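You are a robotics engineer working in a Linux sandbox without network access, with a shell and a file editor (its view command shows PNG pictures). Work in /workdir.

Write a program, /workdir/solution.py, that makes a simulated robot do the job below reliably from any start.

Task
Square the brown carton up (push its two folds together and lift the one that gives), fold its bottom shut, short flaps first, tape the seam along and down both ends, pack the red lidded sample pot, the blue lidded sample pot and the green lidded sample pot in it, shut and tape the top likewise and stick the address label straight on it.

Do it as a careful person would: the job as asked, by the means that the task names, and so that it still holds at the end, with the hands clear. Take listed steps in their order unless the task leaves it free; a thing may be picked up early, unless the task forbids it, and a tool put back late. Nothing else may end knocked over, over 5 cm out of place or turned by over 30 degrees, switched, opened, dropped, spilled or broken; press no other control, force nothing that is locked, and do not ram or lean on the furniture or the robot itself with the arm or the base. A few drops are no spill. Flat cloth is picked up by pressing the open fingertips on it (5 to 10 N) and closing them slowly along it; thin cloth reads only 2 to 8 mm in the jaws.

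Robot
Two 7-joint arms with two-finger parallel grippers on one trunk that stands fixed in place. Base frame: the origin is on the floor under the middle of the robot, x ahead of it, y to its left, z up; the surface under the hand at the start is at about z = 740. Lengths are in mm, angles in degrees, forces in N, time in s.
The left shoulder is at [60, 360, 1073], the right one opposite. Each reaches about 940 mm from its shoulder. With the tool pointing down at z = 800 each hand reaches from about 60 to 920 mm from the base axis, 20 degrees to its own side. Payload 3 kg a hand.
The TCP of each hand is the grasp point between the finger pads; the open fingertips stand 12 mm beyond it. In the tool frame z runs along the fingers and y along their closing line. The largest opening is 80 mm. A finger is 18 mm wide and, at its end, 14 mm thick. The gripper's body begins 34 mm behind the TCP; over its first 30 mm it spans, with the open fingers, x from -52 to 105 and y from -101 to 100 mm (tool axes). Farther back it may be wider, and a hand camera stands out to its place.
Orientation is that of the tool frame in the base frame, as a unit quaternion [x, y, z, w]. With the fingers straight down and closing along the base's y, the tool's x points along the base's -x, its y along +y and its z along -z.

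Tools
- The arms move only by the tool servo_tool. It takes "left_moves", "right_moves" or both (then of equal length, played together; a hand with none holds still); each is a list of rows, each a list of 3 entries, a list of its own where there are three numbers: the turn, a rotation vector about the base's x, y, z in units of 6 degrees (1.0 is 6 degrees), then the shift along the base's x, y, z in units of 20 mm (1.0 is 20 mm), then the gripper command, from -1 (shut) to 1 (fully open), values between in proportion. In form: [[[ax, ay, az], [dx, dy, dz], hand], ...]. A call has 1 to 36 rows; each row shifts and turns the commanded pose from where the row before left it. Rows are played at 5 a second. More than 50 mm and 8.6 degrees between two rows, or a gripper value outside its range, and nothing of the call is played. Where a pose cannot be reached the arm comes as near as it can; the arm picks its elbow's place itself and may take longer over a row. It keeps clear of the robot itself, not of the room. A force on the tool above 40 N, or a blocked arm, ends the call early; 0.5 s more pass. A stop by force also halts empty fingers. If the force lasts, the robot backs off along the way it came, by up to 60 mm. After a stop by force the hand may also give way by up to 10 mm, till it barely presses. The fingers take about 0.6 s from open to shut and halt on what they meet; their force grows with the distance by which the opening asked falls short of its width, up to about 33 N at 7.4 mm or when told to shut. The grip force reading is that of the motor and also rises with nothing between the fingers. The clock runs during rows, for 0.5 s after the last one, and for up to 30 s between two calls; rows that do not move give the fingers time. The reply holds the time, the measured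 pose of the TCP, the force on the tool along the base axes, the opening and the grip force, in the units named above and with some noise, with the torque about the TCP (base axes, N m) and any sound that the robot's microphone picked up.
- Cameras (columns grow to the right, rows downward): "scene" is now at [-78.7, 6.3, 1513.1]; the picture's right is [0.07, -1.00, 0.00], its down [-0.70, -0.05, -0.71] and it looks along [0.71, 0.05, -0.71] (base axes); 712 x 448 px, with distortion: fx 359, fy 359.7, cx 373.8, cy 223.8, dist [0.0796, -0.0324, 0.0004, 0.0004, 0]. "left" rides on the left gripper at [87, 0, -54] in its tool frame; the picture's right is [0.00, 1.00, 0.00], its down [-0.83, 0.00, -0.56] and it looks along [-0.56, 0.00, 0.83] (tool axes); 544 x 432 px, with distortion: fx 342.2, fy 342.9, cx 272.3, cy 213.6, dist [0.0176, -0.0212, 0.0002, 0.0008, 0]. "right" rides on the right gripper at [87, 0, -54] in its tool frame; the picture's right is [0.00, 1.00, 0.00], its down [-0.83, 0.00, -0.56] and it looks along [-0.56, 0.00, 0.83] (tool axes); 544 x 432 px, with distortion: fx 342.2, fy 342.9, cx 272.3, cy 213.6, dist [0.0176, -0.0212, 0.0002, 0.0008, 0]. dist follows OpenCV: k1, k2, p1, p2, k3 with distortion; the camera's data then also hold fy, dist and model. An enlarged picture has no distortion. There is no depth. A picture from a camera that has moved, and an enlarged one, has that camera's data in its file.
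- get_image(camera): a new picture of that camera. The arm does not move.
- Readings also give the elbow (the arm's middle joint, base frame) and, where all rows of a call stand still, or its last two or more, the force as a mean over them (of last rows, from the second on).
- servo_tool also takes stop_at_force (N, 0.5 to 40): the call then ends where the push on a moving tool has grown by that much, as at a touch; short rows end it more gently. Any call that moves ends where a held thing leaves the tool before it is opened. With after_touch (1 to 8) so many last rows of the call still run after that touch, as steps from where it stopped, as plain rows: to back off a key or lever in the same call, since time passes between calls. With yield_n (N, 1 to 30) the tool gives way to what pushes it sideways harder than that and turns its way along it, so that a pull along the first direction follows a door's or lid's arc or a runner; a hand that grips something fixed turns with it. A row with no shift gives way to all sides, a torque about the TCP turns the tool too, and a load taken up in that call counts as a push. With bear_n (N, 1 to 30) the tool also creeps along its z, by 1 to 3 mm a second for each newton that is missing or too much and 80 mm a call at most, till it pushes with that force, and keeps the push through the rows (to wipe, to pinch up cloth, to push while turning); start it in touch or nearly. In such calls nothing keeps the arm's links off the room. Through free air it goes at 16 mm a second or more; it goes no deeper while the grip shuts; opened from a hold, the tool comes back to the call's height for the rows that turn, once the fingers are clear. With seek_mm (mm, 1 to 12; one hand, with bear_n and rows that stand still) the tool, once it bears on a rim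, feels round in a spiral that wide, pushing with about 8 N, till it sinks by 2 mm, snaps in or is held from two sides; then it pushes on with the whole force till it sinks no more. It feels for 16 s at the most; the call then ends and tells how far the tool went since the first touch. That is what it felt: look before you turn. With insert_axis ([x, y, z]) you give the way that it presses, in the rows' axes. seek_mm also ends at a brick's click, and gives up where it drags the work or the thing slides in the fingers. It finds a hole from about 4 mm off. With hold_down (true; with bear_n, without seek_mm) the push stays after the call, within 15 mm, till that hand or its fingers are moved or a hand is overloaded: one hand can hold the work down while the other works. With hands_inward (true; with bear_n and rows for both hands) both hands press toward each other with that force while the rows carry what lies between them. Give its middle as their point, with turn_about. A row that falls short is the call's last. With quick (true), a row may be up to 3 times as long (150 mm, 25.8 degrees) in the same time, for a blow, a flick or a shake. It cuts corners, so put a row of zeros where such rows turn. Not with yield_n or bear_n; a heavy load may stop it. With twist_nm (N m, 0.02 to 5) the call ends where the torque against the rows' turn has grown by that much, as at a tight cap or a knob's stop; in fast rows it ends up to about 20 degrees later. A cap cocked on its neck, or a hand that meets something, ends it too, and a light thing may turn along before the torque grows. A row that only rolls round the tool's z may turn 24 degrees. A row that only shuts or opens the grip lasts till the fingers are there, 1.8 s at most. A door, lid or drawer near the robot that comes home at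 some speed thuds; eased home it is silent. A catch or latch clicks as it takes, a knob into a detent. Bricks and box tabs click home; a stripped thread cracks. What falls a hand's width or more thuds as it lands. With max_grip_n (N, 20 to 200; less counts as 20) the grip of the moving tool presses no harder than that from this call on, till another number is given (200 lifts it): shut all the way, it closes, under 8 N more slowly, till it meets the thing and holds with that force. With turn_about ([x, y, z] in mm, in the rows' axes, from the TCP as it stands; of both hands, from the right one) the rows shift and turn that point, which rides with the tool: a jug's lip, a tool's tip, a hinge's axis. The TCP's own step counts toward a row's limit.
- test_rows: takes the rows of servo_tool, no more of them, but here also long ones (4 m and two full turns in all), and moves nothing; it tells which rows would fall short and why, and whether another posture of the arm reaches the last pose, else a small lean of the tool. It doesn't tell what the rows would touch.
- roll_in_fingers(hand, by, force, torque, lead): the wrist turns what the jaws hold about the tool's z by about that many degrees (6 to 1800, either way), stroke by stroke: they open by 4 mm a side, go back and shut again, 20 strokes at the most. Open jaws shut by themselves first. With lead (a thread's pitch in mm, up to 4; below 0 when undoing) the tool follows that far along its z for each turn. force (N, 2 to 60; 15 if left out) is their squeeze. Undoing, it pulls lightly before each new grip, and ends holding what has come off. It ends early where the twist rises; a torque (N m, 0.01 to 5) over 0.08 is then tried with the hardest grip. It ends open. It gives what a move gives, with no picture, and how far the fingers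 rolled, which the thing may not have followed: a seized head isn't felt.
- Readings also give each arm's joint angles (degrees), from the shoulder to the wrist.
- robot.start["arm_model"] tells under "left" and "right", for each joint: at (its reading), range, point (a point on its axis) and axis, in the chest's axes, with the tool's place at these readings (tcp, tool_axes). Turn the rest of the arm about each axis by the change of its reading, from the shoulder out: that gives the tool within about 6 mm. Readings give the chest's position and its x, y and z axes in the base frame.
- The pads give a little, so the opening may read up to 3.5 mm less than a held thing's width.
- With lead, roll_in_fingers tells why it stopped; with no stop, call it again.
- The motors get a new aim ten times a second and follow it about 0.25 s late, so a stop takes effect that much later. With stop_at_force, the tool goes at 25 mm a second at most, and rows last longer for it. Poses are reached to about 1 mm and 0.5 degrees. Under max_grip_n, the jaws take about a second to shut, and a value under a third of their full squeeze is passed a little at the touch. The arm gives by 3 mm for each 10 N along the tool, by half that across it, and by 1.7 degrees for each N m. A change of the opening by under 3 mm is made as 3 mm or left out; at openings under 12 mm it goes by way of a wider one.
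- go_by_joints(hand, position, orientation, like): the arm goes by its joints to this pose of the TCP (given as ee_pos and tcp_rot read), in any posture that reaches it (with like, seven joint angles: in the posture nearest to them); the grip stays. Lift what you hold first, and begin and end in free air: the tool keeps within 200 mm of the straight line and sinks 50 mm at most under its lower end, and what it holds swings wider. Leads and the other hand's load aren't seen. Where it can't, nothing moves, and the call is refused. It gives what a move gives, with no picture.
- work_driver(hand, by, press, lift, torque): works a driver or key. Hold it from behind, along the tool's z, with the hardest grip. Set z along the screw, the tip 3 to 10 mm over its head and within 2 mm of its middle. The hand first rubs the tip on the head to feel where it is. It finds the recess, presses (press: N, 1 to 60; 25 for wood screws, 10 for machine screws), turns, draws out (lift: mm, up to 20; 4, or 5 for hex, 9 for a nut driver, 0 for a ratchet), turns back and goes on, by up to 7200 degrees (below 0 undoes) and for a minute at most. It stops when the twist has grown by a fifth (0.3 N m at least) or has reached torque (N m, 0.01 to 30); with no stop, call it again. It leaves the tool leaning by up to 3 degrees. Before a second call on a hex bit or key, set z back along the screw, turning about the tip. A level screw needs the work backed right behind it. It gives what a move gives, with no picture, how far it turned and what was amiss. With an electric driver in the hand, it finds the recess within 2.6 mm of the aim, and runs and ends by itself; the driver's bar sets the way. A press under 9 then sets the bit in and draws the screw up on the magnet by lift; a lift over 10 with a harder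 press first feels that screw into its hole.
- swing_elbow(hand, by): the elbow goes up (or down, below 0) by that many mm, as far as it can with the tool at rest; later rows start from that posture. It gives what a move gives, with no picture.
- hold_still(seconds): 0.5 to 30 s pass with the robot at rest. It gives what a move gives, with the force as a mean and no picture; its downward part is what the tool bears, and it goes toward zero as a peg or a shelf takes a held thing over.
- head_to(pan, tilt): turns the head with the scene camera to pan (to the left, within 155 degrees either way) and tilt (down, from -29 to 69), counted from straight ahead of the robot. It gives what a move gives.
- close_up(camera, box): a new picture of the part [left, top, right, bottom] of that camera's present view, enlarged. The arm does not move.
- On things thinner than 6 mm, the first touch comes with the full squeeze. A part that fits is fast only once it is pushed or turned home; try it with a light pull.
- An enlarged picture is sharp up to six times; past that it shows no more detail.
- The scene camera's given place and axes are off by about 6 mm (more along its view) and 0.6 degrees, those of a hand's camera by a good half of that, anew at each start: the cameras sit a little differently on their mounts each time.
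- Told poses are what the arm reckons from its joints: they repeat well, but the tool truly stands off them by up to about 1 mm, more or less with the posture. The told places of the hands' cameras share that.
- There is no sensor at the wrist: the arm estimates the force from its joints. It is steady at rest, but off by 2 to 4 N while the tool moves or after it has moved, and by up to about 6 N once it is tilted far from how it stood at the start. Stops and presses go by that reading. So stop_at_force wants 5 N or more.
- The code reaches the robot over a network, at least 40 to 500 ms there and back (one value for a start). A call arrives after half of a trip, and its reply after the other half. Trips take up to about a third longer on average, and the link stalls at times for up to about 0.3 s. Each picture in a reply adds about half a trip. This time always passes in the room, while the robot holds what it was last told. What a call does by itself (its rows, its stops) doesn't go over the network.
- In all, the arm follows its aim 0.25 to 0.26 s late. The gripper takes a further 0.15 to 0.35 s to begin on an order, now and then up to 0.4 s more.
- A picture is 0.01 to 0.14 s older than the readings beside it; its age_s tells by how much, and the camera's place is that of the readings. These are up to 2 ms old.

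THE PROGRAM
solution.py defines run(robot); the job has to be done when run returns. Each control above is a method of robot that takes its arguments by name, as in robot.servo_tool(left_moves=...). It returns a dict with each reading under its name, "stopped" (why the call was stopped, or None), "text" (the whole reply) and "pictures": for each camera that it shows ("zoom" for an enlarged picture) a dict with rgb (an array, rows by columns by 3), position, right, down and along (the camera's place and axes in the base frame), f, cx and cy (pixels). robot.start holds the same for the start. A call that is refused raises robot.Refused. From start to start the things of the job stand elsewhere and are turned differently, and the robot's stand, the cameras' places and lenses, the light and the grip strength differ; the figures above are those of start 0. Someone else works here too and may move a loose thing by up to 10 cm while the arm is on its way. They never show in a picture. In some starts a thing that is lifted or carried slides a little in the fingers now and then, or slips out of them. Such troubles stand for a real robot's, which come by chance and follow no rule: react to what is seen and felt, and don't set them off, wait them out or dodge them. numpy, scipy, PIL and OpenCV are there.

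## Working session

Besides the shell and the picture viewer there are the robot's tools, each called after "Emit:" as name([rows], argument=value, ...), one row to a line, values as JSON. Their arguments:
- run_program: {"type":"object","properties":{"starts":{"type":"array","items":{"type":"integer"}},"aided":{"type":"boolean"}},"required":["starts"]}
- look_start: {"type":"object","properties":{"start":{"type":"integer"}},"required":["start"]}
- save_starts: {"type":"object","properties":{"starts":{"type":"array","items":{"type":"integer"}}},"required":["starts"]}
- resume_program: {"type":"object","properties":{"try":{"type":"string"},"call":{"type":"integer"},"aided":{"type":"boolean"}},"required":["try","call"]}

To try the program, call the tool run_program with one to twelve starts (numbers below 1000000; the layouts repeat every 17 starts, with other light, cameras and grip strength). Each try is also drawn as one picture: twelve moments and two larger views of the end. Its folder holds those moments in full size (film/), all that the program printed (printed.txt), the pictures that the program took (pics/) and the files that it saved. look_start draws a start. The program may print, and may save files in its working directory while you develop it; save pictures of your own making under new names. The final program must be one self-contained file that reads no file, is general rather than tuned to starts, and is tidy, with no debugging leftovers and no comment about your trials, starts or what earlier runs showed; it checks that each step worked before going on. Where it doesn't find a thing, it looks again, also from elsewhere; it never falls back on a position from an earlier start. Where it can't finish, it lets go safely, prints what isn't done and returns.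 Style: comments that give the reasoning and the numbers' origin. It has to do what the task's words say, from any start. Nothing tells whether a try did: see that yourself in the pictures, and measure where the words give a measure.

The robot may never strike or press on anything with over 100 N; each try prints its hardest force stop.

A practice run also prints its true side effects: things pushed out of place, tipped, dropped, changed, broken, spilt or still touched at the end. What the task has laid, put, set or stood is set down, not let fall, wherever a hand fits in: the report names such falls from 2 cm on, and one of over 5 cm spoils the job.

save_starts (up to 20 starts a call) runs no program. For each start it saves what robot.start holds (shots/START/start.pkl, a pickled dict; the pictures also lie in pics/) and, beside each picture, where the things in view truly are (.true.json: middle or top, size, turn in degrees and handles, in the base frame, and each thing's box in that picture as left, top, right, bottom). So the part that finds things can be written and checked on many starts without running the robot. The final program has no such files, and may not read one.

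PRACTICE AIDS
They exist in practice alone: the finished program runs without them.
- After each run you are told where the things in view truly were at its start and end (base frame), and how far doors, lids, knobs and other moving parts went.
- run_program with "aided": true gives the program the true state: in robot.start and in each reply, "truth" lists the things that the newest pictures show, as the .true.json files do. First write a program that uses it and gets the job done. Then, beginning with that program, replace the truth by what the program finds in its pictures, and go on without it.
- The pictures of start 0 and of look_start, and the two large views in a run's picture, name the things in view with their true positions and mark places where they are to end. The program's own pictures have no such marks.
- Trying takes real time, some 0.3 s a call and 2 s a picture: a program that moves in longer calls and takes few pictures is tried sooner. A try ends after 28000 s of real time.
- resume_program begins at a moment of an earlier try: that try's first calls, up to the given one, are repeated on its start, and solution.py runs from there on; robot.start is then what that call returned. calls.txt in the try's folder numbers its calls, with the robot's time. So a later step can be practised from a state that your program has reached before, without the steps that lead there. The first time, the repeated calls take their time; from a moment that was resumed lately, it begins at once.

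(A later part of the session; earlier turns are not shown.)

```bash
cd /workdir && cat src/b_eyes.py
```

```text
# ------------------------------------------------------------------------------------------ shapes
# The sizes of the things are those that fit their pictures; only their places change from job to job.

# A box or, if round, a cylinder about its third axis. The axes are half extents, as columns.
Solid = namedtuple('Solid', 'centre axes colour round', defaults=(None, False))


def block(frame, centre, size, colour=None, round=False):
    return Solid(frame.point(*centre), frame.R * vec(*size) / 2, colour, round)


def rod(start, end, radius):
    along = (end - start) / 2
    across = unit(np.cross(along, vec(1, 1, 0.1)))
    return Solid(start + along, np.column_stack([across * radius, np.cross(unit(along), across) * radius, along]),
                 round=True)


@dataclass
class Thing:
    """Something that stands on the table. Its freedoms are the fields that pictures have to tell, and it
    counts as seen if it reaches the least fitness in one of them (see fitness(): about 1 at best)."""
    x: float
    y: float
    yaw: float = 0.0

    freedoms = ('x', 'y', 'yaw')
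    least = 0.7

    def frame(self, z=TABLE):
        return Frame((self.x, self.y, z), self.yaw)

    def apart(self, other):
        """How far it lies from the other, counting a degree as a millimetre."""
        return np.linalg.norm([self.x - other.x, self.y - other.y, self.yaw - other.yaw])


class Board(Thing):
    """The blue board under the pots and the tape gun."""

    name = 'board'

    def solids(self):
        return [block(self.frame(), (0, 0, 4), (320, 230, 8), 'blue')]

    def bears(self, thing):
        x, y, _ = self.frame().local(thing.frame().origin)
        return abs(x) < 160 and abs(y) < 115


@dataclass
class Label(Thing):
    """The address label, heading from its bar code to its first line."""
    z: float = FEEDER_TOP

    name = 'label'

    def solids(self):
        return [block(self.frame(self.z), (0, 0, 0), (LABEL_LENGTH, LABEL_WIDTH, 0.2), 'white')]


class Feeder(Thing):
    """The label's feeder on its board, placed by the label that juts out of it."""

    name = 'label feeder'

    def label(self):
        return Label(self.x, self.y, self.yaw)

    def solids(self):
        frame = self.frame(BOARD_TOP)
        return self.label().solids() + [block(frame, (37, 0, 37), (108, 117, 74)),
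                                        block(frame, (16.5, 0, -4), (179, 150, 8), 'blue')]


@dataclass
class Gun(Thing):
    """The tape gun lying on its side, heading from its handle to its head: handle, roll and hub."""
    foot: float = BOARD_TOP

    name = 'tape gun'
    least = 0.57        # from near by, part of it is outside the picture

    def solids(self):
        frame = self.frame(self.foot + HANDLE_HEIGHT)
        return [block(frame, (5.5, 0, 0), (129, 21, 31), 'red'),
                block(frame, (130, 27, 1), (108, 108, 50), round=True),
                block(frame, (130, 27, 26), (75.6, 75.6, 0.2), 'red', round=True)]


@dataclass
class Pot(Thing):
    colour: str = ''
    foot: float = BOARD_TOP

    freedoms = ('x', 'y')
    least = 0.82        # more than its edges alone can reach, so the colour has to be right too

    @property
    def name(self):
        return self.colour + ' pot'

    def solids(self):
        frame = self.frame(self.foot + POT_HEIGHT)
        return [block(frame, (0, 0, -5.5), (47.2, 47.2, 11.5), self.colour, round=True),
                block(frame, (0, 0, -27), (41.2, 41.2, 32), round=True)]


FLAPS = ('far', 'near', 'left', 'right')
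FLAT, SHUT = 2.0, 90.0


@dataclass
class Carton(Thing):
    """Placed by the middle of the face that it rests on and the heading of its length (on end: of its axis)."""
    rests_on: str = 'side'   # 'side' (a long wall), 'flaps' (bottom up), 'end' (a short wall) or 'bottom'
    shear: float = 90.0      # angle between its long and short walls
    far: float = 0.0         # the four upper flaps, named for yaw 0: 0 stands straight, below 0 leans out
    near: float = 0.0
    left: float = 0.0
    right: float = 0.0

    name = 'carton'
    least = 0.5         # many of its edges are brown on brown

    def middle(self):
        if self.rests_on == 'side':
            return self.frame().point(WIDTH * cosd(self.shear) / 2, 0, WIDTH * sind(self.shear) / 2)
        return self.frame(CREASE_Z.get(self.rests_on, TABLE + 160) - 20).origin

    @property
    def freedoms(self):
        shear = ('shear',) if self.shear != FLAT else ()
        flaps = FLAPS if self.rests_on in CREASE_Z else ()
        return ('x', 'y', 'yaw') + shear + tuple(name for name in flaps if getattr(self, name) != SHUT)

    def solids(self):
        """Three panels for each wall in turn (right, far, left, near): the wall, its upper and its lower flap."""
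        across = WIDTH * vec(cosd(self.shear), sind(self.shear), 0)
        corners = np.array([-X * LENGTH / 2, X * LENGTH / 2, X * LENGTH / 2 + across, -X * LENGTH / 2 + across])
        if self.rests_on == 'side':
            axes, height = np.column_stack([X, Z, -Y]), CARD
        elif self.rests_on == 'end':
            corners, axes, height = corners - across / 2, rot(Y, 90), LENGTH / 2 + CARD
        else:
            corners, axes, height = corners - across / 2, np.eye(3), CREASE_Z[self.rests_on] - LONG_CREASE - TABLE
        lower = SHUT if self.rests_on == 'bottom' else 0
        panels = []
        for index, upper in enumerate((self.right, self.far, self.left, self.near)):
            along = (corners[(index + 1) % 4] - corners[index]) / 2
            out = np.cross(unit(along), Z)
            middle = corners[index] + along + out * CARD / 2
            crease, spare = ((LONG_CREASE, 1), (SHORT_CREASE, -1))[index % 2]
            panels.append((middle, along, out, Z * crease))
            for end, angle in ((1, upper), (-1, lower)):
                reach = (end * Z * cosd(angle) - out * sind(angle)) * (FLAP + 1) / 2
                panels.append((middle + end * crease * Z + reach, along + unit(along) * spare,
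                               unit(np.cross(reach, along)), reach))
        frame = self.frame(TABLE + height)
        R = frame.R @ axes
        return [Solid(frame.origin + R @ middle, R @ np.column_stack([along, normal * CARD / 2, up]), 'brown')
                for middle, along, normal, up in panels]


@dataclass
class Held(Thing):
    """A thing that was taken at the pose grip and is now carried at the pose hand. Between flat pads it
    can only slide along the tool's x and z (here x and y) and turn about their closing line (yaw)."""
    thing: Thing = None
    grip: Pose = None
    hand: Pose = None

    def solids(self):
        R = self.hand.R @ rot(Y, self.yaw) @ self.grip.R.T
        origin = self.hand.p + self.hand.R @ vec(self.x, 0, self.y)
        return [solid._replace(centre=origin + R @ (solid.centre - self.grip.p), axes=R @ solid.axes)
                for solid in self.thing.solids()]

    def correct(self, pose):
        """The pose that brings the thing where the given one would have, had it not slid."""
        R = pose.R @ rot(Y, -self.yaw)
        return Pose(pose.p - R @ vec(self.x, 0, self.y), R, pose.gap)


def arm_solids(arms, hand):
    """The arm, as far as it blocks a view: fingers, gripper, camera, wrist, forearm and upper arm."""
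    p, R, elbow = arms.place(hand), arms.attitude(hand), vec(*arms.read[hand + '_elbow'])
    boxes = [((0, side * (arms.gap(hand) / 2 + 12), -11), (13, 14, 25)) for side in (-1, 1)]
    boxes += [((0, 0, -68), (34, 106, 36)), ((26, 0, -64), (82, 24, 22))]
    wrist = p - 210 * R[:, 2]
    return ([Solid(p + R @ vec(*centre), R * vec(*half)) for centre, half in boxes]
            + [rod(p - 100 * R[:, 2], p - 290 * R[:, 2], 58), rod(wrist, elbow, 100),
               rod(elbow, vec(60, 360 * SIDE[hand], 1073), 90)])


def hidden(points, eye, solids):
    """Which of the points a solid hides from the eye. Solids are shrunk by 0.3 mm to spare their own edges."""
    found = np.zeros(len(points), bool)
    for solid in solids:
        sizes = np.linalg.norm(solid.axes, axis=0)
        inverse = np.linalg.inv(solid.axes * np.maximum(sizes - 0.3, 0.01) / sizes).T
        start, ray = (points - solid.centre) @ inverse, (eye - points) @ inverse + 1e-9
        enter, leave = np.sort([(-1 - start) / ray, (1 - start) / ray], axis=0)
        if solid.round:
            a, b, c = ((p[:, :2] * q[:, :2]).sum(1) for p, q in ((ray, ray), (start, ray), (start, start)))
            root = np.sqrt(np.maximum(b * b - a * (c - 1), 0))
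            enter[:, 0], leave[:, 0] = (-b - root) / a, (-b + root) / a
        found |= np.maximum(enter.max(1), 0) < np.minimum(leave.min(1), 1)
    return found


class Marks:
    """Points on a shape's edges (with their directions) or faces, which follow the shape as it changes."""

    def __init__(self, solids, spacing, faces=False):
        marks = []
        for index, solid in enumerate(solids):
            counts = np.round(2 * np.linalg.norm(solid.axes, axis=0) / spacing).astype(int)
            for at, way in (self._on_faces if faces else self._on_edges)(solid, counts):
                marks.append((index, at, way))
        self.index, self.at, self.way = (np.array(column) for column in zip(*marks))

    @staticmethod
    def _spread(count):
        return (np.arange(count) + 0.5) / count * 2 - 1 if count else ()

    def _on_edges(self, solid, counts):
        if solid.round:
            for angle, z in product(180 * self._spread(3 * counts[0]), (-1, 1)):
                yield (cosd(angle), sind(angle), z), (-sind(angle), cosd(angle), 0)
            return
        for axis in range(3):
            for a, b, c in product(self._spread(counts[axis]), (-1, 1), (-1, 1)):
                yield np.roll((a, b, c), axis), np.eye(3)[axis]

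    def _on_faces(self, solid, counts):
        for axis in (2,) if solid.round else range(3):
            for a, b, c in product((-1, 1), *(self._spread(counts[(axis + k) % 3]) for k in (1, 2))):
                if not solid.round or np.hypot(b, c) < 0.95:
                    yield np.roll((a, b, c), axis), X

    def on(self, solids):
        centres, axes = (np.array([solid[k] for solid in solids])[self.index] for k in (0, 1))
        ways = np.einsum('nij,nj->ni', axes, self.way)
        return centres + np.einsum('nij,nj->ni', axes, self.at), ways / np.linalg.norm(ways, axis=1)[:, None]


# ---------------------------------------------------------------------------------------- pictures

# Hue, its allowed spread and least chroma in CIE Lab; wide, since light and colour cast vary and lids glare.
COLOURS = {'brown': (90, 30, 11), 'blue': (268, 40, 5), 'red': (35, 35, 7), 'green': (145, 32, 7)}
CAMERAS = ('left', 'right', 'scene')


class View:
    """A picture without lens distortion, its edges and colours, the camera that took it and the solids
    that stood in its way."""

    BINS = 8

    def __init__(self, camera, picture, mount, blocks):
        self.camera, self.mount, self.blocks = camera, mount, blocks
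        self.eye = np.array(picture['position'], float)
        self.axes = np.array([picture[name] for name in ('right', 'down', 'along')], float)
        self.focal = vec(picture['f'], picture.get('fy') or picture['f'])
        self.centre = vec(picture['cx'], picture['cy'])
        rgb = np.ascontiguousarray(picture['rgb'], np.uint8)
        if picture.get('dist') is not None:
            lens = np.array([[self.focal[0], 0, self.centre[0]], [0, self.focal[1], self.centre[1]], [0, 0, 1]])
            rgb = cv2.undistort(rgb, lens, np.array(picture['dist'], float))
        self.size = vec(*rgb.shape[1::-1])
        if camera in SIDE:      # a hand's own fingertips show from 0.28 focal lengths below the centre
            self.size[1] = self.centre[1] + 0.28 * self.focal[1]
        self.lab = cv2.GaussianBlur(cv2.cvtColor(rgb.astype(np.float32) / 255, cv2.COLOR_RGB2Lab), (0, 0), 0.8)
        dx, dy = (cv2.Sobel(self.lab, cv2.CV_32F, *order, scale=1 / 8) for order in ((1, 0), (0, 1)))
        # Products of the colour gradients: they give the contrast across any direction.
        self.slopes = cv2.GaussianBlur(np.dstack([(dx * dx).sum(2), (dx * dy).sum(2), (dy * dy).sum(2)]), (0, 0), 0.6)
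        # Most of a picture is plain, so a low quantile of the contrast measures its grain.
        self.grain = max(np.sqrt(np.percentile(self.slopes[..., 0] + self.slopes[..., 2], 25)), 0.3)
        self._distances, self._maps = None, {}

    def local(self, points):
        """Points in the camera's axes, corrected for how it sits on its mount."""
        seen = (points - self.eye) @ self.axes.T - self.mount[:3]
        return seen - np.cross(np.radians(self.mount[3:]), seen)

    def pixels(self, seen):
        return self.centre + self.focal * seen[..., :2] / np.maximum(seen[..., 2:], 1)

    def project(self, points):
        return self.pixels(self.local(points))

    def normals(self, points, ways):
        along = self.project(points + ways) - self.project(points)
        return along[:, ::-1] * (1, -1) / (np.linalg.norm(along, axis=1)[:, None] + 1e-9)

    def inside(self, pixels):
        u, v = pixels[..., 0], pixels[..., 1]
        return (u > 5) & (v > 5) & (u < self.size[0] - 6) & (v < self.size[1] - 6)

    def shows(self, points, solids):
        shown = self.inside(self.project(points))
        shown[shown] = ~hidden(points[shown], self.eye, solids + self.blocks)
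        return shown

    def edge_map(self, blur):
        """For each direction, how much nearer a pixel is to such an edge than its surroundings are."""
        if self._distances is None:
            xx, xy, yy = cv2.split(self.slopes)
            angle, contrast = np.arctan2(2 * xy, xx - yy) / 2, np.sqrt(xx + yy) / self.grain * 20
            dx, dy = (np.int16(contrast * part) for part in (np.cos(angle), np.sin(angle)))
            edges = cv2.Canny(dx, dy, 40, 70, L2gradient=True) > 0
            self._distances = [
                cv2.distanceTransform(np.uint8(~edges | (abs(nearest(np.degrees(angle), way, 180) - way) > 20)),
                                      cv2.DIST_L2, 3) for way in np.arange(self.BINS) * 180 / self.BINS]
        if blur not in self._maps:
            near = [np.exp(-0.5 * (np.minimum(distance, 5 * blur) / blur) ** 2) for distance in self._distances]
            self._maps[blur] = np.array([m - 0.7 * cv2.blur(m, (8 * blur + 9,) * 2) for m in near], np.float16)
        return self._maps[blur]

    def colour_map(self, colour):
        """From 0 to 1, how much each pixel has that colour."""
        if colour not in self._maps:
            light, a, b = cv2.split(self.lab)
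            chroma = np.hypot(a, b)
            if colour == 'white':
                match = np.clip((light - 50) / 15, 0, 1) * np.clip((16 - chroma) / 6, 0, 1)
            else:
                hue, spread, least = COLOURS[colour]
                off = abs(nearest(np.degrees(np.arctan2(b, a)), hue, 360) - hue)
                match = np.clip((spread - off) / 10, 0, 1) * np.clip((chroma - least) / 6, 0, 1)
            self._maps[colour] = match
        return self._maps[colour]

    def edges_near(self, pixels, normals, blur):
        """How far along its normal each pixel is from an edge that runs its way, and how sure that is."""
        reach = int(2.5 * blur + 2)
        shifts = np.arange(-reach, reach + 1)
        at = np.float32(pixels[:, None] + shifts[:, None] * normals[:, None])
        xx, xy, yy = np.moveaxis(cv2.remap(self.slopes, at[..., 0], at[..., 1], cv2.INTER_LINEAR), 2, 0)
        u, v = normals[:, :1], normals[:, 1:]
        across = np.maximum(u * u * xx + 2 * u * v * xy + v * v * yy, 0)
        contrast = np.sqrt(across) / self.grain
        before, here, after = contrast[:, :-2], contrast[:, 1:-1], contrast[:, 2:]
        peak = (here > before) & (here >= after)
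        offsets = shifts[1:-1] + peak * (after - before) / (2 * np.maximum(2 * here - before - after, 1e-6))
        aligned = (across / (xx + yy + 1e-9))[:, 1:-1] ** 6
        weights = peak * aligned * here ** 2 / (here ** 2 + 9) * np.exp(-0.5 * (offsets / blur) ** 2)
        total = weights.sum(1)
        return (weights * offsets).sum(1) / (total + 1e-9), np.minimum(total, 1)


def fitness(solids, views, blur_mm, fixed=(), shifts=np.zeros((1, 3)), turns=(0,), pivot=np.zeros(3)):
    """How well the solids match the views in edges and colour, for each turn about the pivot (rows) and
    each shift (columns). The fixed solids only hide them."""
    size = max(np.linalg.norm(solid.axes) for solid in solids)
    edges, faces = Marks(solids, size / 6), Marks(solids, size / 4, faces=True)
    colours = np.array([solid.colour or '' for solid in solids])[faces.index]
    score = np.zeros((len(turns), len(shifts)))
    for view in views:
        moved = np.float32(view.local(pivot + shifts) - view.local(pivot))[:, None]
        blur = int(np.clip(round(blur_mm * view.focal[0] / np.linalg.norm(solids[0].centre - view.eye)), 1, 16))
        for marks in (edges, faces):
            points, ways = marks.on(solids)
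            shown = ~hidden(points, view.eye, solids + list(fixed))
            if marks is faces:
                shown &= colours != ''
            if not shown.any():
                continue
            if marks is faces:
                names, layer = np.unique(colours[shown], return_inverse=True)
                maps = np.array([view.colour_map(name) for name in names]) * 0.4
            else:
                maps = view.edge_map(blur)
            for row, turn in enumerate(turns):
                R = rot(Z, turn)
                turned = (points[shown] - pivot) @ R.T + pivot
                if marks is edges:
                    u, v = view.normals(turned, ways[shown] @ R.T).T
                    layer = np.round(np.arctan2(v, u) / np.pi * view.BINS).astype(int) % view.BINS
                pixels = view.pixels(np.float32(view.local(turned)) + moved)
                inside = view.inside(pixels)
                u, v = np.moveaxis((pixels * inside[..., None] + 0.5).astype(np.int32), 2, 0)
                score[row] += (maps[layer, v, u] * inside).mean(1, dtype=np.float32)
    return score / len(views)


def search(guess, views, reach, turn=0.0, fixed=()):
    """The best match within reach (along x and y) and turn of the guess: a coarse grid first, then a
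    fine one round each of its three best places. Returns the thing and its fitness."""
    def tried(thing, reach, turn, step):
        xs, ys = (np.arange(-int(r / step), int(r / step) + 1) * step for r in np.broadcast_to(reach, 2))
        shifts = np.array(list(product(xs, ys, [0])))
        turns = steps(-turn, turn, step / 2) if turn and 'yaw' in thing.freedoms else [0.0]
        score = fitness(thing.solids(), views, 0.8 * step, fixed, shifts, turns, thing.frame().origin)
        while True:
            row, column = np.unravel_index(score.argmax(), score.shape)
            dx, dy, _ = shifts[column]
            yield replace(thing, x=thing.x + dx, y=thing.y + dy, yaw=thing.yaw + turns[row]), score.max()
            score[:, np.linalg.norm(shifts - shifts[column], axis=1) < 2.5 * step] = -1

    step = 6.0 if isinstance(guess, Pot) else 12.0
    coarse = tried(guess, reach, turn, step)
    return max((next(tried(next(coarse)[0], step, min(turn, step / 2), step / 4)) for _ in range(3)),
               key=lambda found: found[1])


def flap_angle(carton, name, views):
    """The angle at which that flap matches best. Other edges of the carton can pass for a flap's, so an
    angle far from the expected one has to win by a margin."""
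    def match(angle):
        solids = replace(carton, **{name: angle}).solids()
        flap = solids.pop(3 * ('right', 'far', 'left', 'near').index(name) + 1)
        return fitness([flap], views, 3, solids)[0, 0] + 0.15 * np.exp(-((angle - getattr(carton, name)) / 20) ** 2)

    return max(np.arange(-90, SHUT + 1, 6), key=match)


class Eyes:
    """Finds things by fitting their edges to pictures, and learns on the way how the cameras sit."""

    def __init__(self, arms):
        self.arms, self.scene = arms, None
        self.mounts = np.zeros((len(CAMERAS), 6))
        # The stated errors of the cameras' places and axes, as an information matrix.
        errors = np.array([[3, 3, 4, .3, .3, .3]] * 2 + [[5, 5, 9, .5, .5, .5]])
        self.known = np.diag(errors.ravel() ** -2.0)

    def view(self, camera, picture):
        blocks = [solid for hand in SIDE if hand != camera for solid in arm_solids(self.arms, hand)]
        return View(camera, picture, self.mounts[CAMERAS.index(camera)], blocks)

    def take(self, hands, target=None, size=230):
        """New views from those hands and, given a target, the scene camera's close-up of size mm round it."""
        robot = self.arms.robot
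        views = [self.view(hand, robot.get_image(camera=hand)['pictures'][hand]) for hand in hands]
        if target is not None:
            scene = self.scene = self.scene or self.view('scene', robot.get_image(camera='scene')['pictures']['scene'])
            centre, half = scene.project(target), size * scene.focal / scene.local(target)[2] * (1, 0.75)
            box = np.clip([centre - half, centre + half], 0, scene.size).astype(int).ravel().tolist()
            views.append(self.view('scene', robot.close_up(camera='scene', box=box)['pictures']['zoom']))
        return views

    def find(self, guesses, views, reach=36, turn=12, fixed=()):
        """The guess that matches best, fitted to the views, or None if even that one is not there."""
        thing, _ = max((search(guess, views, reach, turn, fixed) for guess in guesses), key=lambda found: found[1])
        (thing,), (share,) = self.refine([thing], views, fixed)
        best = max(fitness(thing.solids(), [view], 3, fixed)[0, 0] for view in views)
        return thing if share > 0.25 and best > thing.least else None

    def still_there(self, thing, views, fixed=()):
        """Whether the thing is where it was, from views that may show only a part of it."""
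        (seen,), (share,) = self.refine([thing], views, fixed)
        return share > 0.3 and seen.apart(thing) < 8

    def in_hand(self, held, views):
        """How a carried thing sits in the fingers, or None if it is not there."""
        guesses = [replace(held, x=x, y=y, yaw=yaw) for x, y, yaw in product((-6, 0, 6), (-6, 0, 6), range(-24, 25, 6))]
        guess = max(guesses, key=lambda guess: fitness(guess.solids(), views, 5)[0, 0])
        (held,), (share,) = self.refine([guess], views, blurs=(8, 6, 5, 4, 3, 2, 2, 1.5, 1))
        return held if share > 0.3 else None

    def refine(self, things, views, fixed=(), blurs=(5, 4, 3, 3, 2, 2, 1.5, 1, 1), learn=False):
        """Pulls the things' edges onto the nearest edges in the views (Gauss-Newton, with the search
        narrowing). Returns the things and the share of each one's edges that were found."""
        things = list(things)
        free = [(index, name) for index, thing in enumerate(things) for name in thing.freedoms]
        size = len(free) + self.mounts.size
        mounts = self.mounts.copy()
        marks = [Marks(thing.solids(), 9 if isinstance(thing, Carton) else 4) for thing in things]
        for blur in blurs:
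            shapes = [thing.solids() for thing in things]
            normal, pull = np.zeros((size, size)), np.zeros(size)
            found, sought = np.zeros(len(things)), np.zeros(len(things))
            for index, thing in enumerate(things):
                points, ways = marks[index].on(shapes[index])
                nudged = {column: marks[index].on(replace(thing, **{name: getattr(thing, name) + 0.1}).solids())[0]
                          for column, (owner, name) in enumerate(free) if owner == index}
                for view in views:
                    shown = view.shows(points, sum(shapes, list(fixed)))
                    if shown.sum() < 5:
                        continue
                    seen, normals = view.local(points[shown]), view.normals(points[shown], ways[shown])
                    pixels, scale = view.pixels(seen), max(1.0, view.focal[0] / 700)
                    offsets, weights = view.edges_near(pixels, normals, blur * scale)
                    changed = {column: view.local(others[shown]) for column, others in nudged.items()}
                    changes = [*np.eye(3), *(np.cross(np.radians(axis), seen) for axis in np.eye(3))]
                    for column, change in enumerate(changes, len(free) + 6 * CAMERAS.index(view.camera)):
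                        changed[column] = seen - 0.1 * change
                    slopes = np.zeros((len(pixels), size))
                    for column, others in changed.items():
                        slopes[:, column] = ((view.pixels(others) - pixels) * normals).sum(1) / 0.1
                    found[index] += weights.sum()
                    sought[index] += len(weights)
                    # Neighbouring marks err alike, so a view counts as no more than 25 readings good to a pixel.
                    weights = weights * min(0.3, 25 / len(weights)) / scale ** 2
                    normal += slopes.T @ (slopes * weights[:, None])
                    pull += slopes.T @ (offsets * weights)
            normal += np.diag([0.02] * len(free) + [0] * self.mounts.size)
            normal[len(free):, len(free):] += self.known
            pull[len(free):] -= self.known @ (self.mounts - mounts).ravel()
            step = np.linalg.solve(normal, pull)
            for (index, name), change in zip(free, step):
                things[index] = replace(things[index], **{name: getattr(things[index], name) + change})
            self.mounts += step[len(free):].reshape(self.mounts.shape)
        if learn:
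            self.known = np.linalg.inv(np.linalg.inv(normal)[len(free):, len(free):])
        else:
            self.mounts[:] = mounts
        return things, found / np.maximum(sought, 30)
```

```bash
cd /workdir && sed -n 1,420p src/c_job.py
```

```text
# --------------------------------------------------------------------------------------------- job

PARK = {'left': Pose(vec(560, 380, 1080), DOWN, 80.0), 'right': Pose(vec(560, -330, 1080), DOWN, 80.0)}

# Where the work is done, ahead of the robot: near enough for the gun to reach round the far end, and so
# near the table's edge that the hands stay clear of the leaflet behind and can get low at the near end.
SQUARING_X, STATION_X, FINAL_X = 575.0, 605.0, 660.0

# Places (x, y) in the carton, then heading and tilt of the pot as it is set down and the lean of the
# fingers on it: chosen so that the wide gripper clears the walls, the open flaps and the earlier pots.
POT_SLOTS = {'red': (42, -38, -17.5, -22, 20), 'blue': (51, 17, 33, -20.5, 16), 'green': (-48, 0, -28, 17, 19)}
CARTON_FLOOR = TABLE + 7.5

# The gun is held near its centre of mass, 58 mm ahead of the middle of its handle.
GUN_GRIP = 58.0
ROLLER = vec(234.8 - GUN_GRIP, -33.1, 2.5)        # from there, in the gun's axes

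ALL_SHUT = dict.fromkeys(FLAPS, SHUT)


def view_pose(target, heading, tilt, distance):
    """The pose whose camera looks at the target along a heading, tilt degrees off the vertical. The part
    of the picture that the fingers leave free is centred 27 degrees off the tool's axis."""
    R = rot(Z, heading) @ rot(Y, 27 - tilt) @ DOWN
    return Pose(target - R @ (CAMERA_AT + distance * vec(-sind(27), 0, cosd(27))), R, 80.0)


class Job:
    """Every step starts from what was last seen and ends with a check, so a failed one can be done again."""

    def __init__(self, robot):
        self.arms = Arms(robot)
        self.eyes = Eyes(self.arms)
        self.carton = self.expected = self.board = self.feeder = None
        self.loose = {}             # the gun and the pots that are not packed yet, by name
        self.station = None         # where the squared carton is worked on
        self.release = None         # how to put down what the hands carry just now

    def plan(self):
        return [('find the things', self.survey),
                ('square the carton', self.square),
                ('stand the carton bottom up', self.stand_up),
                ('fold the short bottom flaps', self.fold_bottom_ends),
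                ('turn the seam toward the robot', self.turn_lengthwise),
                ('shut and tape the bottom', self.seal),
                ('turn the carton over', self.turn_over),
                ('open the top flaps', self.splay),
                ('pack the pots', self.pack),
                ('fold the short top flaps', self.fold_top_ends),
                ('shut and tape the top', self.seal),
                ('stick the label on', self.stick_label),
                ('push the carton back from the edge', self.push_back)]

    def attempt(self, step, tries=3):
        for left in reversed(range(tries)):
            try:
                return step()
            except (Failed, self.arms.robot.Refused) as trouble:
                self.let_go()
                require(left, trouble)
                print(f'Trying again: {trouble}.')
                if self.station:
                    self.look(self.expected)

    def let_go(self):
        """Puts down what is carried and takes both hands clear."""
        release, self.release = self.release, None
        if release:
            release()
        self.park()

    # ---- getting about and looking

    def park(self, *hands):
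        """Takes hands up and out to their own sides, and only there turns them back."""
        arms, hands = self.arms, hands or tuple(SIDE)
        paths = {}
        for hand in hands:
            p = arms.aim[hand].p
            up = vec(min(p[0], 720), p[1] + 30 * SIDE[hand], max(p[2], 1050))
            out = vec(PARK[hand].p[0], (up[1] + PARK[hand].p[1]) / 2, max(up[2], 1080))
            paths[hand] = [Pose(up), Pose(out), PARK[hand]]
        arms.move(**paths)
        for hand in hands:
            arms.unwind(hand, 30)

    def look(self, expected, hands=tuple(SIDE), flaps=()):
        """Finds the carton, either as expected or still as it was, and the named flaps at any angle."""
        eyes, target, views = self.eyes, expected.middle(), []
        self.expected = expected
        for heading, tilt in ((55, 40), (105, 38), (75, 50)):
            self.arms.move(**{hand: view_pose(target, -heading * SIDE[hand], tilt, 410) for hand in hands})
            views += eyes.take(hands, None if views else target)
            if len(views) < 3:      # one hand has to look from two sides to tell a shift from a shear
                continue
            guesses = [expected, self.carton]
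            carton = eyes.find(guesses, views) or eyes.find(guesses, views, 144, 48)
            if carton:
                if carton.rests_on in CREASE_Z:
                    carton = replace(carton, **{name: flap_angle(carton, name, views) for name in flaps})
                (self.carton,), _ = eyes.refine([carton], views, learn=len(hands) == 2)
                for hand in hands if len(hands) == 2 else ():
                    self.arms.unwind(hand, 90)
                return self.carton
        raise Failed('the carton is not to be seen')

    def others(self, thing):
        return [solid for other in (self.carton, *self.loose.values()) if other.name != thing.name
                for solid in other.solids()]

    def seek(self, thing, hand):
        """Finds a thing that is not where it was: it may have been moved by 100 mm, or have dropped."""
        target = thing.frame(BOARD_TOP + 30).origin
        self.park(hand)
        for heading, tilt in ((0, 15), (60, 25), (-40, 25)):
            self.arms.move(**{hand: view_pose(target, -heading * SIDE[hand], tilt, 400)})
            seen = self.eyes.find([thing], self.eyes.take([hand], target, 300), 168, 48, self.others(thing))
            if seen:
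                return seen if isinstance(seen, Feeder) else replace(seen, foot=BOARD_TOP if self.board.bears(seen) else TABLE)
        raise Failed(f'the {thing.name} is not to be seen')

    def approach(self, hand, thing, poses):
        """Takes the hand along poses(thing) and looks from each, since someone may move the thing while
        the arm is on its way. It is measured from all but the last, which is too near to show it whole."""
        for _ in range(4):
            *far, _ = poses(thing)
            for stage in range(len(far)):
                self.arms.move(**{hand: poses(thing)[stage]})
                seen = self.eyes.find([thing], self.eyes.take([hand]), fixed=self.others(thing))
                if not seen:
                    break
                thing = seen
            else:
                self.arms.move(**{hand: poses(thing)[-1]}, step=25)
                if self.eyes.still_there(thing, self.eyes.take([hand]), self.others(thing)):
                    return thing
            thing = self.seek(thing, hand)
        raise Failed(f'the {thing.name} does not stay in its place')

    def pick(self, name, grip_of, width, lift):
        """Lifts the gun or a pot with the right hand, again if it slips out. Returns the grip's pose."""
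        arms = self.arms
        for _ in range(4):
            thing = self.loose[name] = self.approach(
                'right', self.loose[name], lambda thing: [shifted(grip_of(thing), up * Z) for up in (130, 38)])
            grip = grip_of(thing)
            if not arms.move(right=grip, step=5, stop_at_force=15, may_stop=True):
                arms.move(right=Pose(gap=0))
                if abs(arms.gap('right') - width) < 3:
                    arms.move(right=Pose(grip.p + lift * Z), step=20, may_stop=True)
                    if abs(arms.gap('right') - width) < 3:
                        return grip
            print(f'Trying again: the {name} is not in the hand.')
            arms.move(right=Pose(gap=grip.gap))
            arms.move(right=Pose(grip.p + lift * Z))
        raise Failed(f'the {name} cannot be picked up')

    def put_back(self, grip, lift):
        """Sets what the right hand carries down where it was taken, by touch."""
        arms, held = self.arms, grip._replace(gap=None)
        self.release = None
        if arms.gap('right') > 10:      # else it has slipped out on the way
            arms.move(right=[shifted(held, lift * Z), shifted(held, 30 * Z)])
            arms.move(right=shifted(held, -5 * Z), step=4, stop_at_force=6, may_stop=True)
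            arms.move(right=Pose(gap=grip.gap))
            arms.move(right=shifted(grip, 150 * Z), step=20)

    def top_frame(self):
        """Level with the upper long creases, x ahead and y to the left along the carton's sides."""
        carton = self.carton
        return Frame((carton.x, carton.y, CREASE_Z[carton.rests_on]), nearest(carton.yaw, 0, 90))

    def survey(self):
        """Finds everything on the table. Fitting the large things to views from many sides also tells how
        the cameras sit on their mounts, which the small things and all later looks depend on."""
        arms, eyes = self.arms, self.eyes
        table, reach = vec(700, 0, TABLE + 20), (204, 564)

        def everywhere(guess, views):
            seen = eyes.find([guess], views, reach, 54)
            require(seen, f'the {guess.name} is not to be seen')
            return seen

        arms.call('head_to', pan=0, tilt=45)
        self.park()
        if self.carton:     # a second try: from elsewhere
            arms.move(**{hand: view_pose(table + side * 280 * Y, -30 * side, 25, 420) for hand, side in SIDE.items()})
        self.carton = Carton(*table[:2], -90, 'side', FLAT)
        overview = eyes.take(SIDE, table, 480)
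        large = [search(guess, overview, reach, 54)[0] for guess in (self.carton, Board(*table[:2]), Feeder(*table[:2]))]
        large, _ = eyes.refine(large, overview, blurs=(8, 8, 6, 6, 4, 4, 3, 3))
        middle, views = large[0].middle(), list(overview)
        middle[:2] = np.clip(middle[:2], (550, -150), (780, 200))
        for heading, tilt, distance, aside in ((0, 27, 330, 150), (50, 40, 420, 0), (95, 35, 380, 0)):
            arms.move(**{hand: view_pose(middle + side * aside * Y, -heading * side, tilt, distance)
                         for hand, side in SIDE.items()})
            views += eyes.take(SIDE)
        views += eyes.take((), middle)
        blurs = (8, 6, 5, 4, 3, 3, 2, 2, 1.5, 1.5, 1, 1, 1)
        large, shares = eyes.refine(large, views, blurs=blurs)
        for thing, share in zip(large, shares):
            require(share > 0.25, f'the {thing.name} is not to be seen')
        (self.carton, self.board, self.feeder), _ = eyes.refine(large, views, blurs=blurs, learn=True)
        for guess in (Gun(*table[:2]), *(Pot(*table[:2], colour=colour) for colour in POT_SLOTS)):
            self.loose[guess.name] = everywhere(guess, overview)
        # The station leaves the open flaps room beside the board. If that puts it far to the left, the
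        # carton is turned toward the right shoulder, so that the gun still reaches its far end.
        y = self.board_edge() + 190
        self.station = Thing(STATION_X, y, -np.clip((y + 30) / 10, 0, 12))
        self.expected = self.carton

    def board_edge(self):
        """The y of the board's left edge, beside the place of work."""
        board = self.board
        return board.y + 115 / cosd(board.yaw) + (SQUARING_X - board.x) * np.tan(np.radians(board.yaw))

    # ---- squaring

    def square(self):
        if self.carton.shear < 20:
            self.slide_flat()
            self.push_folds()
            require(self.carton.shear > 20, 'the carton stayed flat')
        if self.carton.shear < 70:
            self.overfold()
            require(self.carton.shear > 70, 'the carton sprang back')

    def slide_flat(self):
        """Drags the flat carton straight, with just a finger's room between its right fold and the board."""
        arms, start = self.arms, self.carton
        goal = replace(start, x=SQUARING_X, y=self.board_edge() + 29 + FLAT_RIGHT, yaw=-90.0, shear=FLAT)

        def press(side, part, height):
            # The two layers are 7 and 8 mm thick under the hands, so a height of 4 presses with about 8 N.
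            x, y, yaw = (getattr(start, name) * (1 - part) + getattr(goal, name) * part for name in ('x', 'y', 'yaw'))
            along = -60 if side > 0 else 200
            return Frame((x, y, TABLE), yaw).tips((along, 0, height + (side < 0)), down(side * X), 0)

        arms.both(press, [(0, 200), (0, 25)])
        arms.both(press, [(0, 4)], step=5)
        require(self.eyes.still_there(start, self.eyes.take(SIDE, start.middle())), 'the carton was moved')
        arms.both(press, [(1, 4)], step=8, turn=2)
        arms.both(press, [(1, 40), (1, 250)])
        require(self.look(goal).apart(goal) < 15, 'the carton did not slide to its place')

    def push_folds(self):
        """Pushes the two folds together and lifts the right one, which gives, along its arc. The left fold
        lies on the table; it follows to the right, which keeps the rising wall's hands off the feeder."""
        arms, frame = self.arms, self.carton.frame()
        near, gap, top, firm = -28, 16, 84, 33.0

        def slide(angle):
            return np.interp(angle, [20, 55, top], [0, 36, 50])

        def squeeze(angle):
            # Only friction lifts the fold: it needs a hard push at first and less as the walls gain leverage.
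            return np.interp(angle, [2, 6, 11, 20, 32, 47], [depth, depth, 12, 8.5, 5.5, 2])

        def left(angle, off=0.0, up=0.0):
            lean = np.interp(angle, [45, top], [0, 28])
            z = 0.5 + 2 * FINGER * sind(lean)
            x = FLAT_LEFT + squeeze(angle) + slide(angle) - CARD * sind(angle)
            x += z / np.tan(np.radians(max(angle, 40))) * (angle > 30)
            return frame.tips((x - off, near, z + up), rot(Y, -lean) @ down(-X), gap, x=-FINGER)

        def right(angle, off=0.0, up=0.0):
            x = FLAT_RIGHT - squeeze(angle) + slide(angle) + WIDTH * (cosd(angle) - 1) + CARD * sind(angle)
            z = 1.2 + WIDTH * (sind(angle) - sind(FLAT))
            return frame.tips((x + off, near, z + up), down(-X), gap, x=FINGER)

        def push():
            return (arms.force('right') - arms.force('left')) @ frame.R[:, 0] / 2

        def sweep(angles):
            arms.move(left=[left(a) for a in angles], right=[right(a) for a in angles])

        depth = -6.0
        arms.move(left=[left(FLAT, 0, 250), left(FLAT, 0, 20)], right=[right(FLAT, 0, 250), right(FLAT, 0, 20)])
        arms.move(left=left(FLAT), right=right(FLAT), step=5)
        free, depth = push(), 10.0
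        for _ in range(3):
            arms.move(left=left(FLAT), right=right(FLAT), step=3)
            missing = firm - (push() - free)
            if missing < 1.5:
                break
            depth += min(missing / 2.4, 6)      # the arms give by about 2.4 N a millimetre
        sweep(np.r_[steps(FLAT, 11, 0.7)[1:], steps(11, 41, 2.5)[1:]])
        self.expected = replace(self.carton, y=self.carton.y - 46, shear=34.0)
        require(push() - free < 17, 'the carton stayed flat')
        sweep(steps(41, top, 3)[1:])
        # The stiff folds spring back to about a third of the way; the right hand lets them down gently.
        arms.move(right=[right(a, slide(top) - slide(a) + (top - a) * 0.15) for a in steps(top - 4, 34, 4)])
        arms.move(left=left(top, 2, 15), right=right(34, 50, 25), step=10)
        arms.move(left=left(top, 2, 250), right=right(34, 50, 180))
        self.look(self.expected)

    def overfold(self):
        """Folds the carton well past square, so that it springs back to square. The right hand holds its
        raised corner between both fingers and presses it down, so the carton shears instead of tipping."""
        arms, frame, rest = self.arms, self.carton.frame(), self.carton.shear
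        firm_at, top = 85, 136
        travel = max(0, self.carton.y - self.board_edge() - 154)      # to the right, for room to fold over

        def slide(angle):
            return np.interp(angle, [rest, max(66, rest + 5)], [0, travel]) - LENGTH / 2

        def backstop(angle, off=0.0, up=0.0):
            lean = np.interp(angle, [40, 72], [0, 35])
            z = np.interp(angle, [40, 72], [4, 16]) + 2 * FINGER * sind(lean)
            x = slide(angle) + (z - CARD) / np.tan(np.radians(angle)) - CARD / sind(angle) + 1.5
            x -= off + 1.2 * max(0, angle - 87)
            return frame.tips((x, -28, z + up), rot(Y, -lean) @ down(-X), 16, x=-FINGER)

        def corner(angle, press, off=0.0):
            # One fingertip lies on the upper wall and the other 25 mm down the side wall.
            tilt = np.degrees(np.arcsin((CARD + 25 * sind(angle) + CARD * cosd(angle)) / 80))
            x = LENGTH + WIDTH * cosd(angle) + CARD * sind(angle)
            z = CARD + WIDTH * sind(angle) - CARD * cosd(angle)
            x -= min(25 * cosd(angle), 25 * sind(angle) * np.tan(np.radians(tilt))) + 4
            z -= 25 * sind(angle) + press
            return frame.tips((x + slide(angle) + off, 0, z), rot(Y, tilt) @ down(-Y), 80, y=-40)

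        def press(angle):
            return np.interp(angle, [94, 108, 125], [depth, 0.7 * depth, 3])

        arms.move(left=backstop(rest, 12, 250), right=corner(rest, -150, 12))
        arms.move(left=backstop(rest, 12, 40), right=corner(rest, -40, 12))
        arms.move(left=backstop(rest, 12), right=corner(rest, -3, 12), step=12)
        self.expected = replace(self.carton, y=self.carton.y - travel + 6, shear=80.0)
        free, depth = arms.force('right')[2], 5.0
        angles = steps(rest, firm_at, 3)
        arms.move(left=[backstop(a) for a in angles],
                  right=[corner(a, np.interp(a, [60, firm_at], [-4, 0])) for a in angles])
        for _ in range(3):      # 22 N on top gives the table enough grip once the left hand has to leave
            arms.move(right=corner(firm_at, depth), step=1.5)
            missing = 22 - (arms.force('right')[2] - free)
            if missing < 2.5:
                break
            depth += min(missing / 2.6, 5)
        angles = steps(firm_at, 100, 1.5)
        arms.move(left=[backstop(a) for a in angles], right=[corner(a, press(a)) for a in angles])
        arms.move(left=[backstop(100, 25, 10), backstop(100, 50, 260)], step=20)
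        arms.move(right=[corner(a, press(a)) for a in steps(100, top, 2)])
        arms.move(right=[corner(a, 0) for a in steps(top, 90, 3.5)])
        arms.move(right=corner(90, -30, 15), step=8)
        arms.move(right=corner(90, -130, 80))
        self.look(self.expected)

    # ---- turning the carton about

    def tumble(self, start, goal, half, offset, pitch, lift, sag=0.0):
        """Clamps the carton between both hands and sets it down a quarter turn forward. Start and goal are
        (x, y, z, yaw) of its middle; the fingertips press half mm from there, at offset (x, z)."""
        arms = self.arms

        def clamp(side, part, out, up=0.0, across=0.0):
            x, y, _, yaw = vec(*start) * (1 - part) + vec(*goal) * part
            z = np.interp(part, [0, .15, .4, .7, 1], [start[2], start[2] + 50, lift, lift, goal[2] + 25])
            pitched = rot(Y, np.interp(part, [.08, .92], [0, 90]))
            at = pitched @ vec(offset[0], 0, offset[1]) + vec(0, side * (half + out) + across, up)
            R = pitched @ rot(Y, pitch) @ leaning(side, 50, -side * Y)
            return Frame((x, y, z), yaw).tips(at, R, 50, x=FINGER)

        def set_down():
            drop = max(arms.aim['left'].p[2] - TABLE - 60, 0)
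            arms.move(**{hand: shifted(arms.aim[hand], -drop * Z) for hand in SIDE}, stop_at_force=8, may_stop=True)
            arms.move(**{hand: shifted(arms.aim[hand], side * 25 * Y) for hand, side in SIDE.items()}, step=8)

        arms.both(clamp, [(0, 70, 170, sag), (0, 35, 60, sag)])
        arms.both(clamp, [(0, 15, 0, sag)], step=20)
        arms.both(clamp, [(0, -4)], step=4)         # about 8 N a side
        self.release = set_down
        arms.both(clamp, [(part, -4) for part in steps(0, 1, 1 / 24)[1:]])
        arms.both(clamp, [(1, -4, -25), (1, 10, -25)], step=5)
        self.release = None
        arms.both(clamp, [(1, 20, 40), (1, 70, 160)])

    def stand_up(self):
        carton, station = self.carton, self.station
        if carton.rests_on == 'side':
            self.expected = Carton(station.x, station.y, 90.0, 'flaps')
            # What is left of the shear has moved the upper walls aside; the clamp pushes them back.
            self.tumble((carton.x, carton.y, TABLE + WIDTH / 2 + CARD, carton.yaw + 90),
                        (station.x, station.y, TABLE + FLAP + LONG_CREASE, 0),
                        LENGTH / 2 + CARD, (0, 20), -45, 905, sag=-90 / np.tan(np.radians(carton.shear)))
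            require(self.look(self.expected).rests_on == 'flaps', 'the carton did not stand up')

    def turn_lengthwise(self):
        """Turns the carton on the table by a standing long flap."""
        arms, station = self.arms, self.station
        start = vec(self.carton.x, self.carton.y, nearest(self.carton.yaw - 90, 45, 180))
        goal = vec(station.x, station.y, station.yaw + 90)

        def hold(part, gap, up=0.0):
            x, y, yaw = start * (1 - part) + goal * part
            return Frame((x, y, CREASE_Z['flaps']), yaw).tips((-HALF_W, 0, 45 + up), down(Y), gap)

        self.expected = replace(self.carton, x=station.x, y=station.y, yaw=station.yaw,
                                shear=self.carton.shear, far=SHUT, near=SHUT, left=0.0, right=0.0)
        self.park('left')
        arms.move(right=[hold(0, 40, 110), hold(0, 40, 40)])
        arms.move(right=hold(0, 40), step=15)
        self.release = lambda: arms.move(right=Pose(gap=40))
        arms.move(right=Pose(gap=0))
        arms.move(right=[hold(part, 0) for part in steps(0, 1, 0.05)])
        self.release = None
        arms.move(right=Pose(gap=40))
        arms.move(right=hold(1, 40, 90), step=20)
        require(self.look(self.expected).apart(station) < 20, 'the carton did not turn')

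    def turn_over(self):
        station, half = self.station, WIDTH / 2 + CARD
        end_z = TABLE + LENGTH / 2 + CARD
        if self.carton.rests_on == 'flaps':
            carton = self.carton
            self.expected = Carton(station.x + 45, station.y, 0.0, 'end', **ALL_SHUT)
            self.tumble((carton.x, carton.y, CREASE_Z['flaps'] - LONG_CREASE, carton.yaw),
                        (station.x + 45, station.y, end_z, 0), half, (0, 0), -45, 925)
            self.look(self.expected)
```

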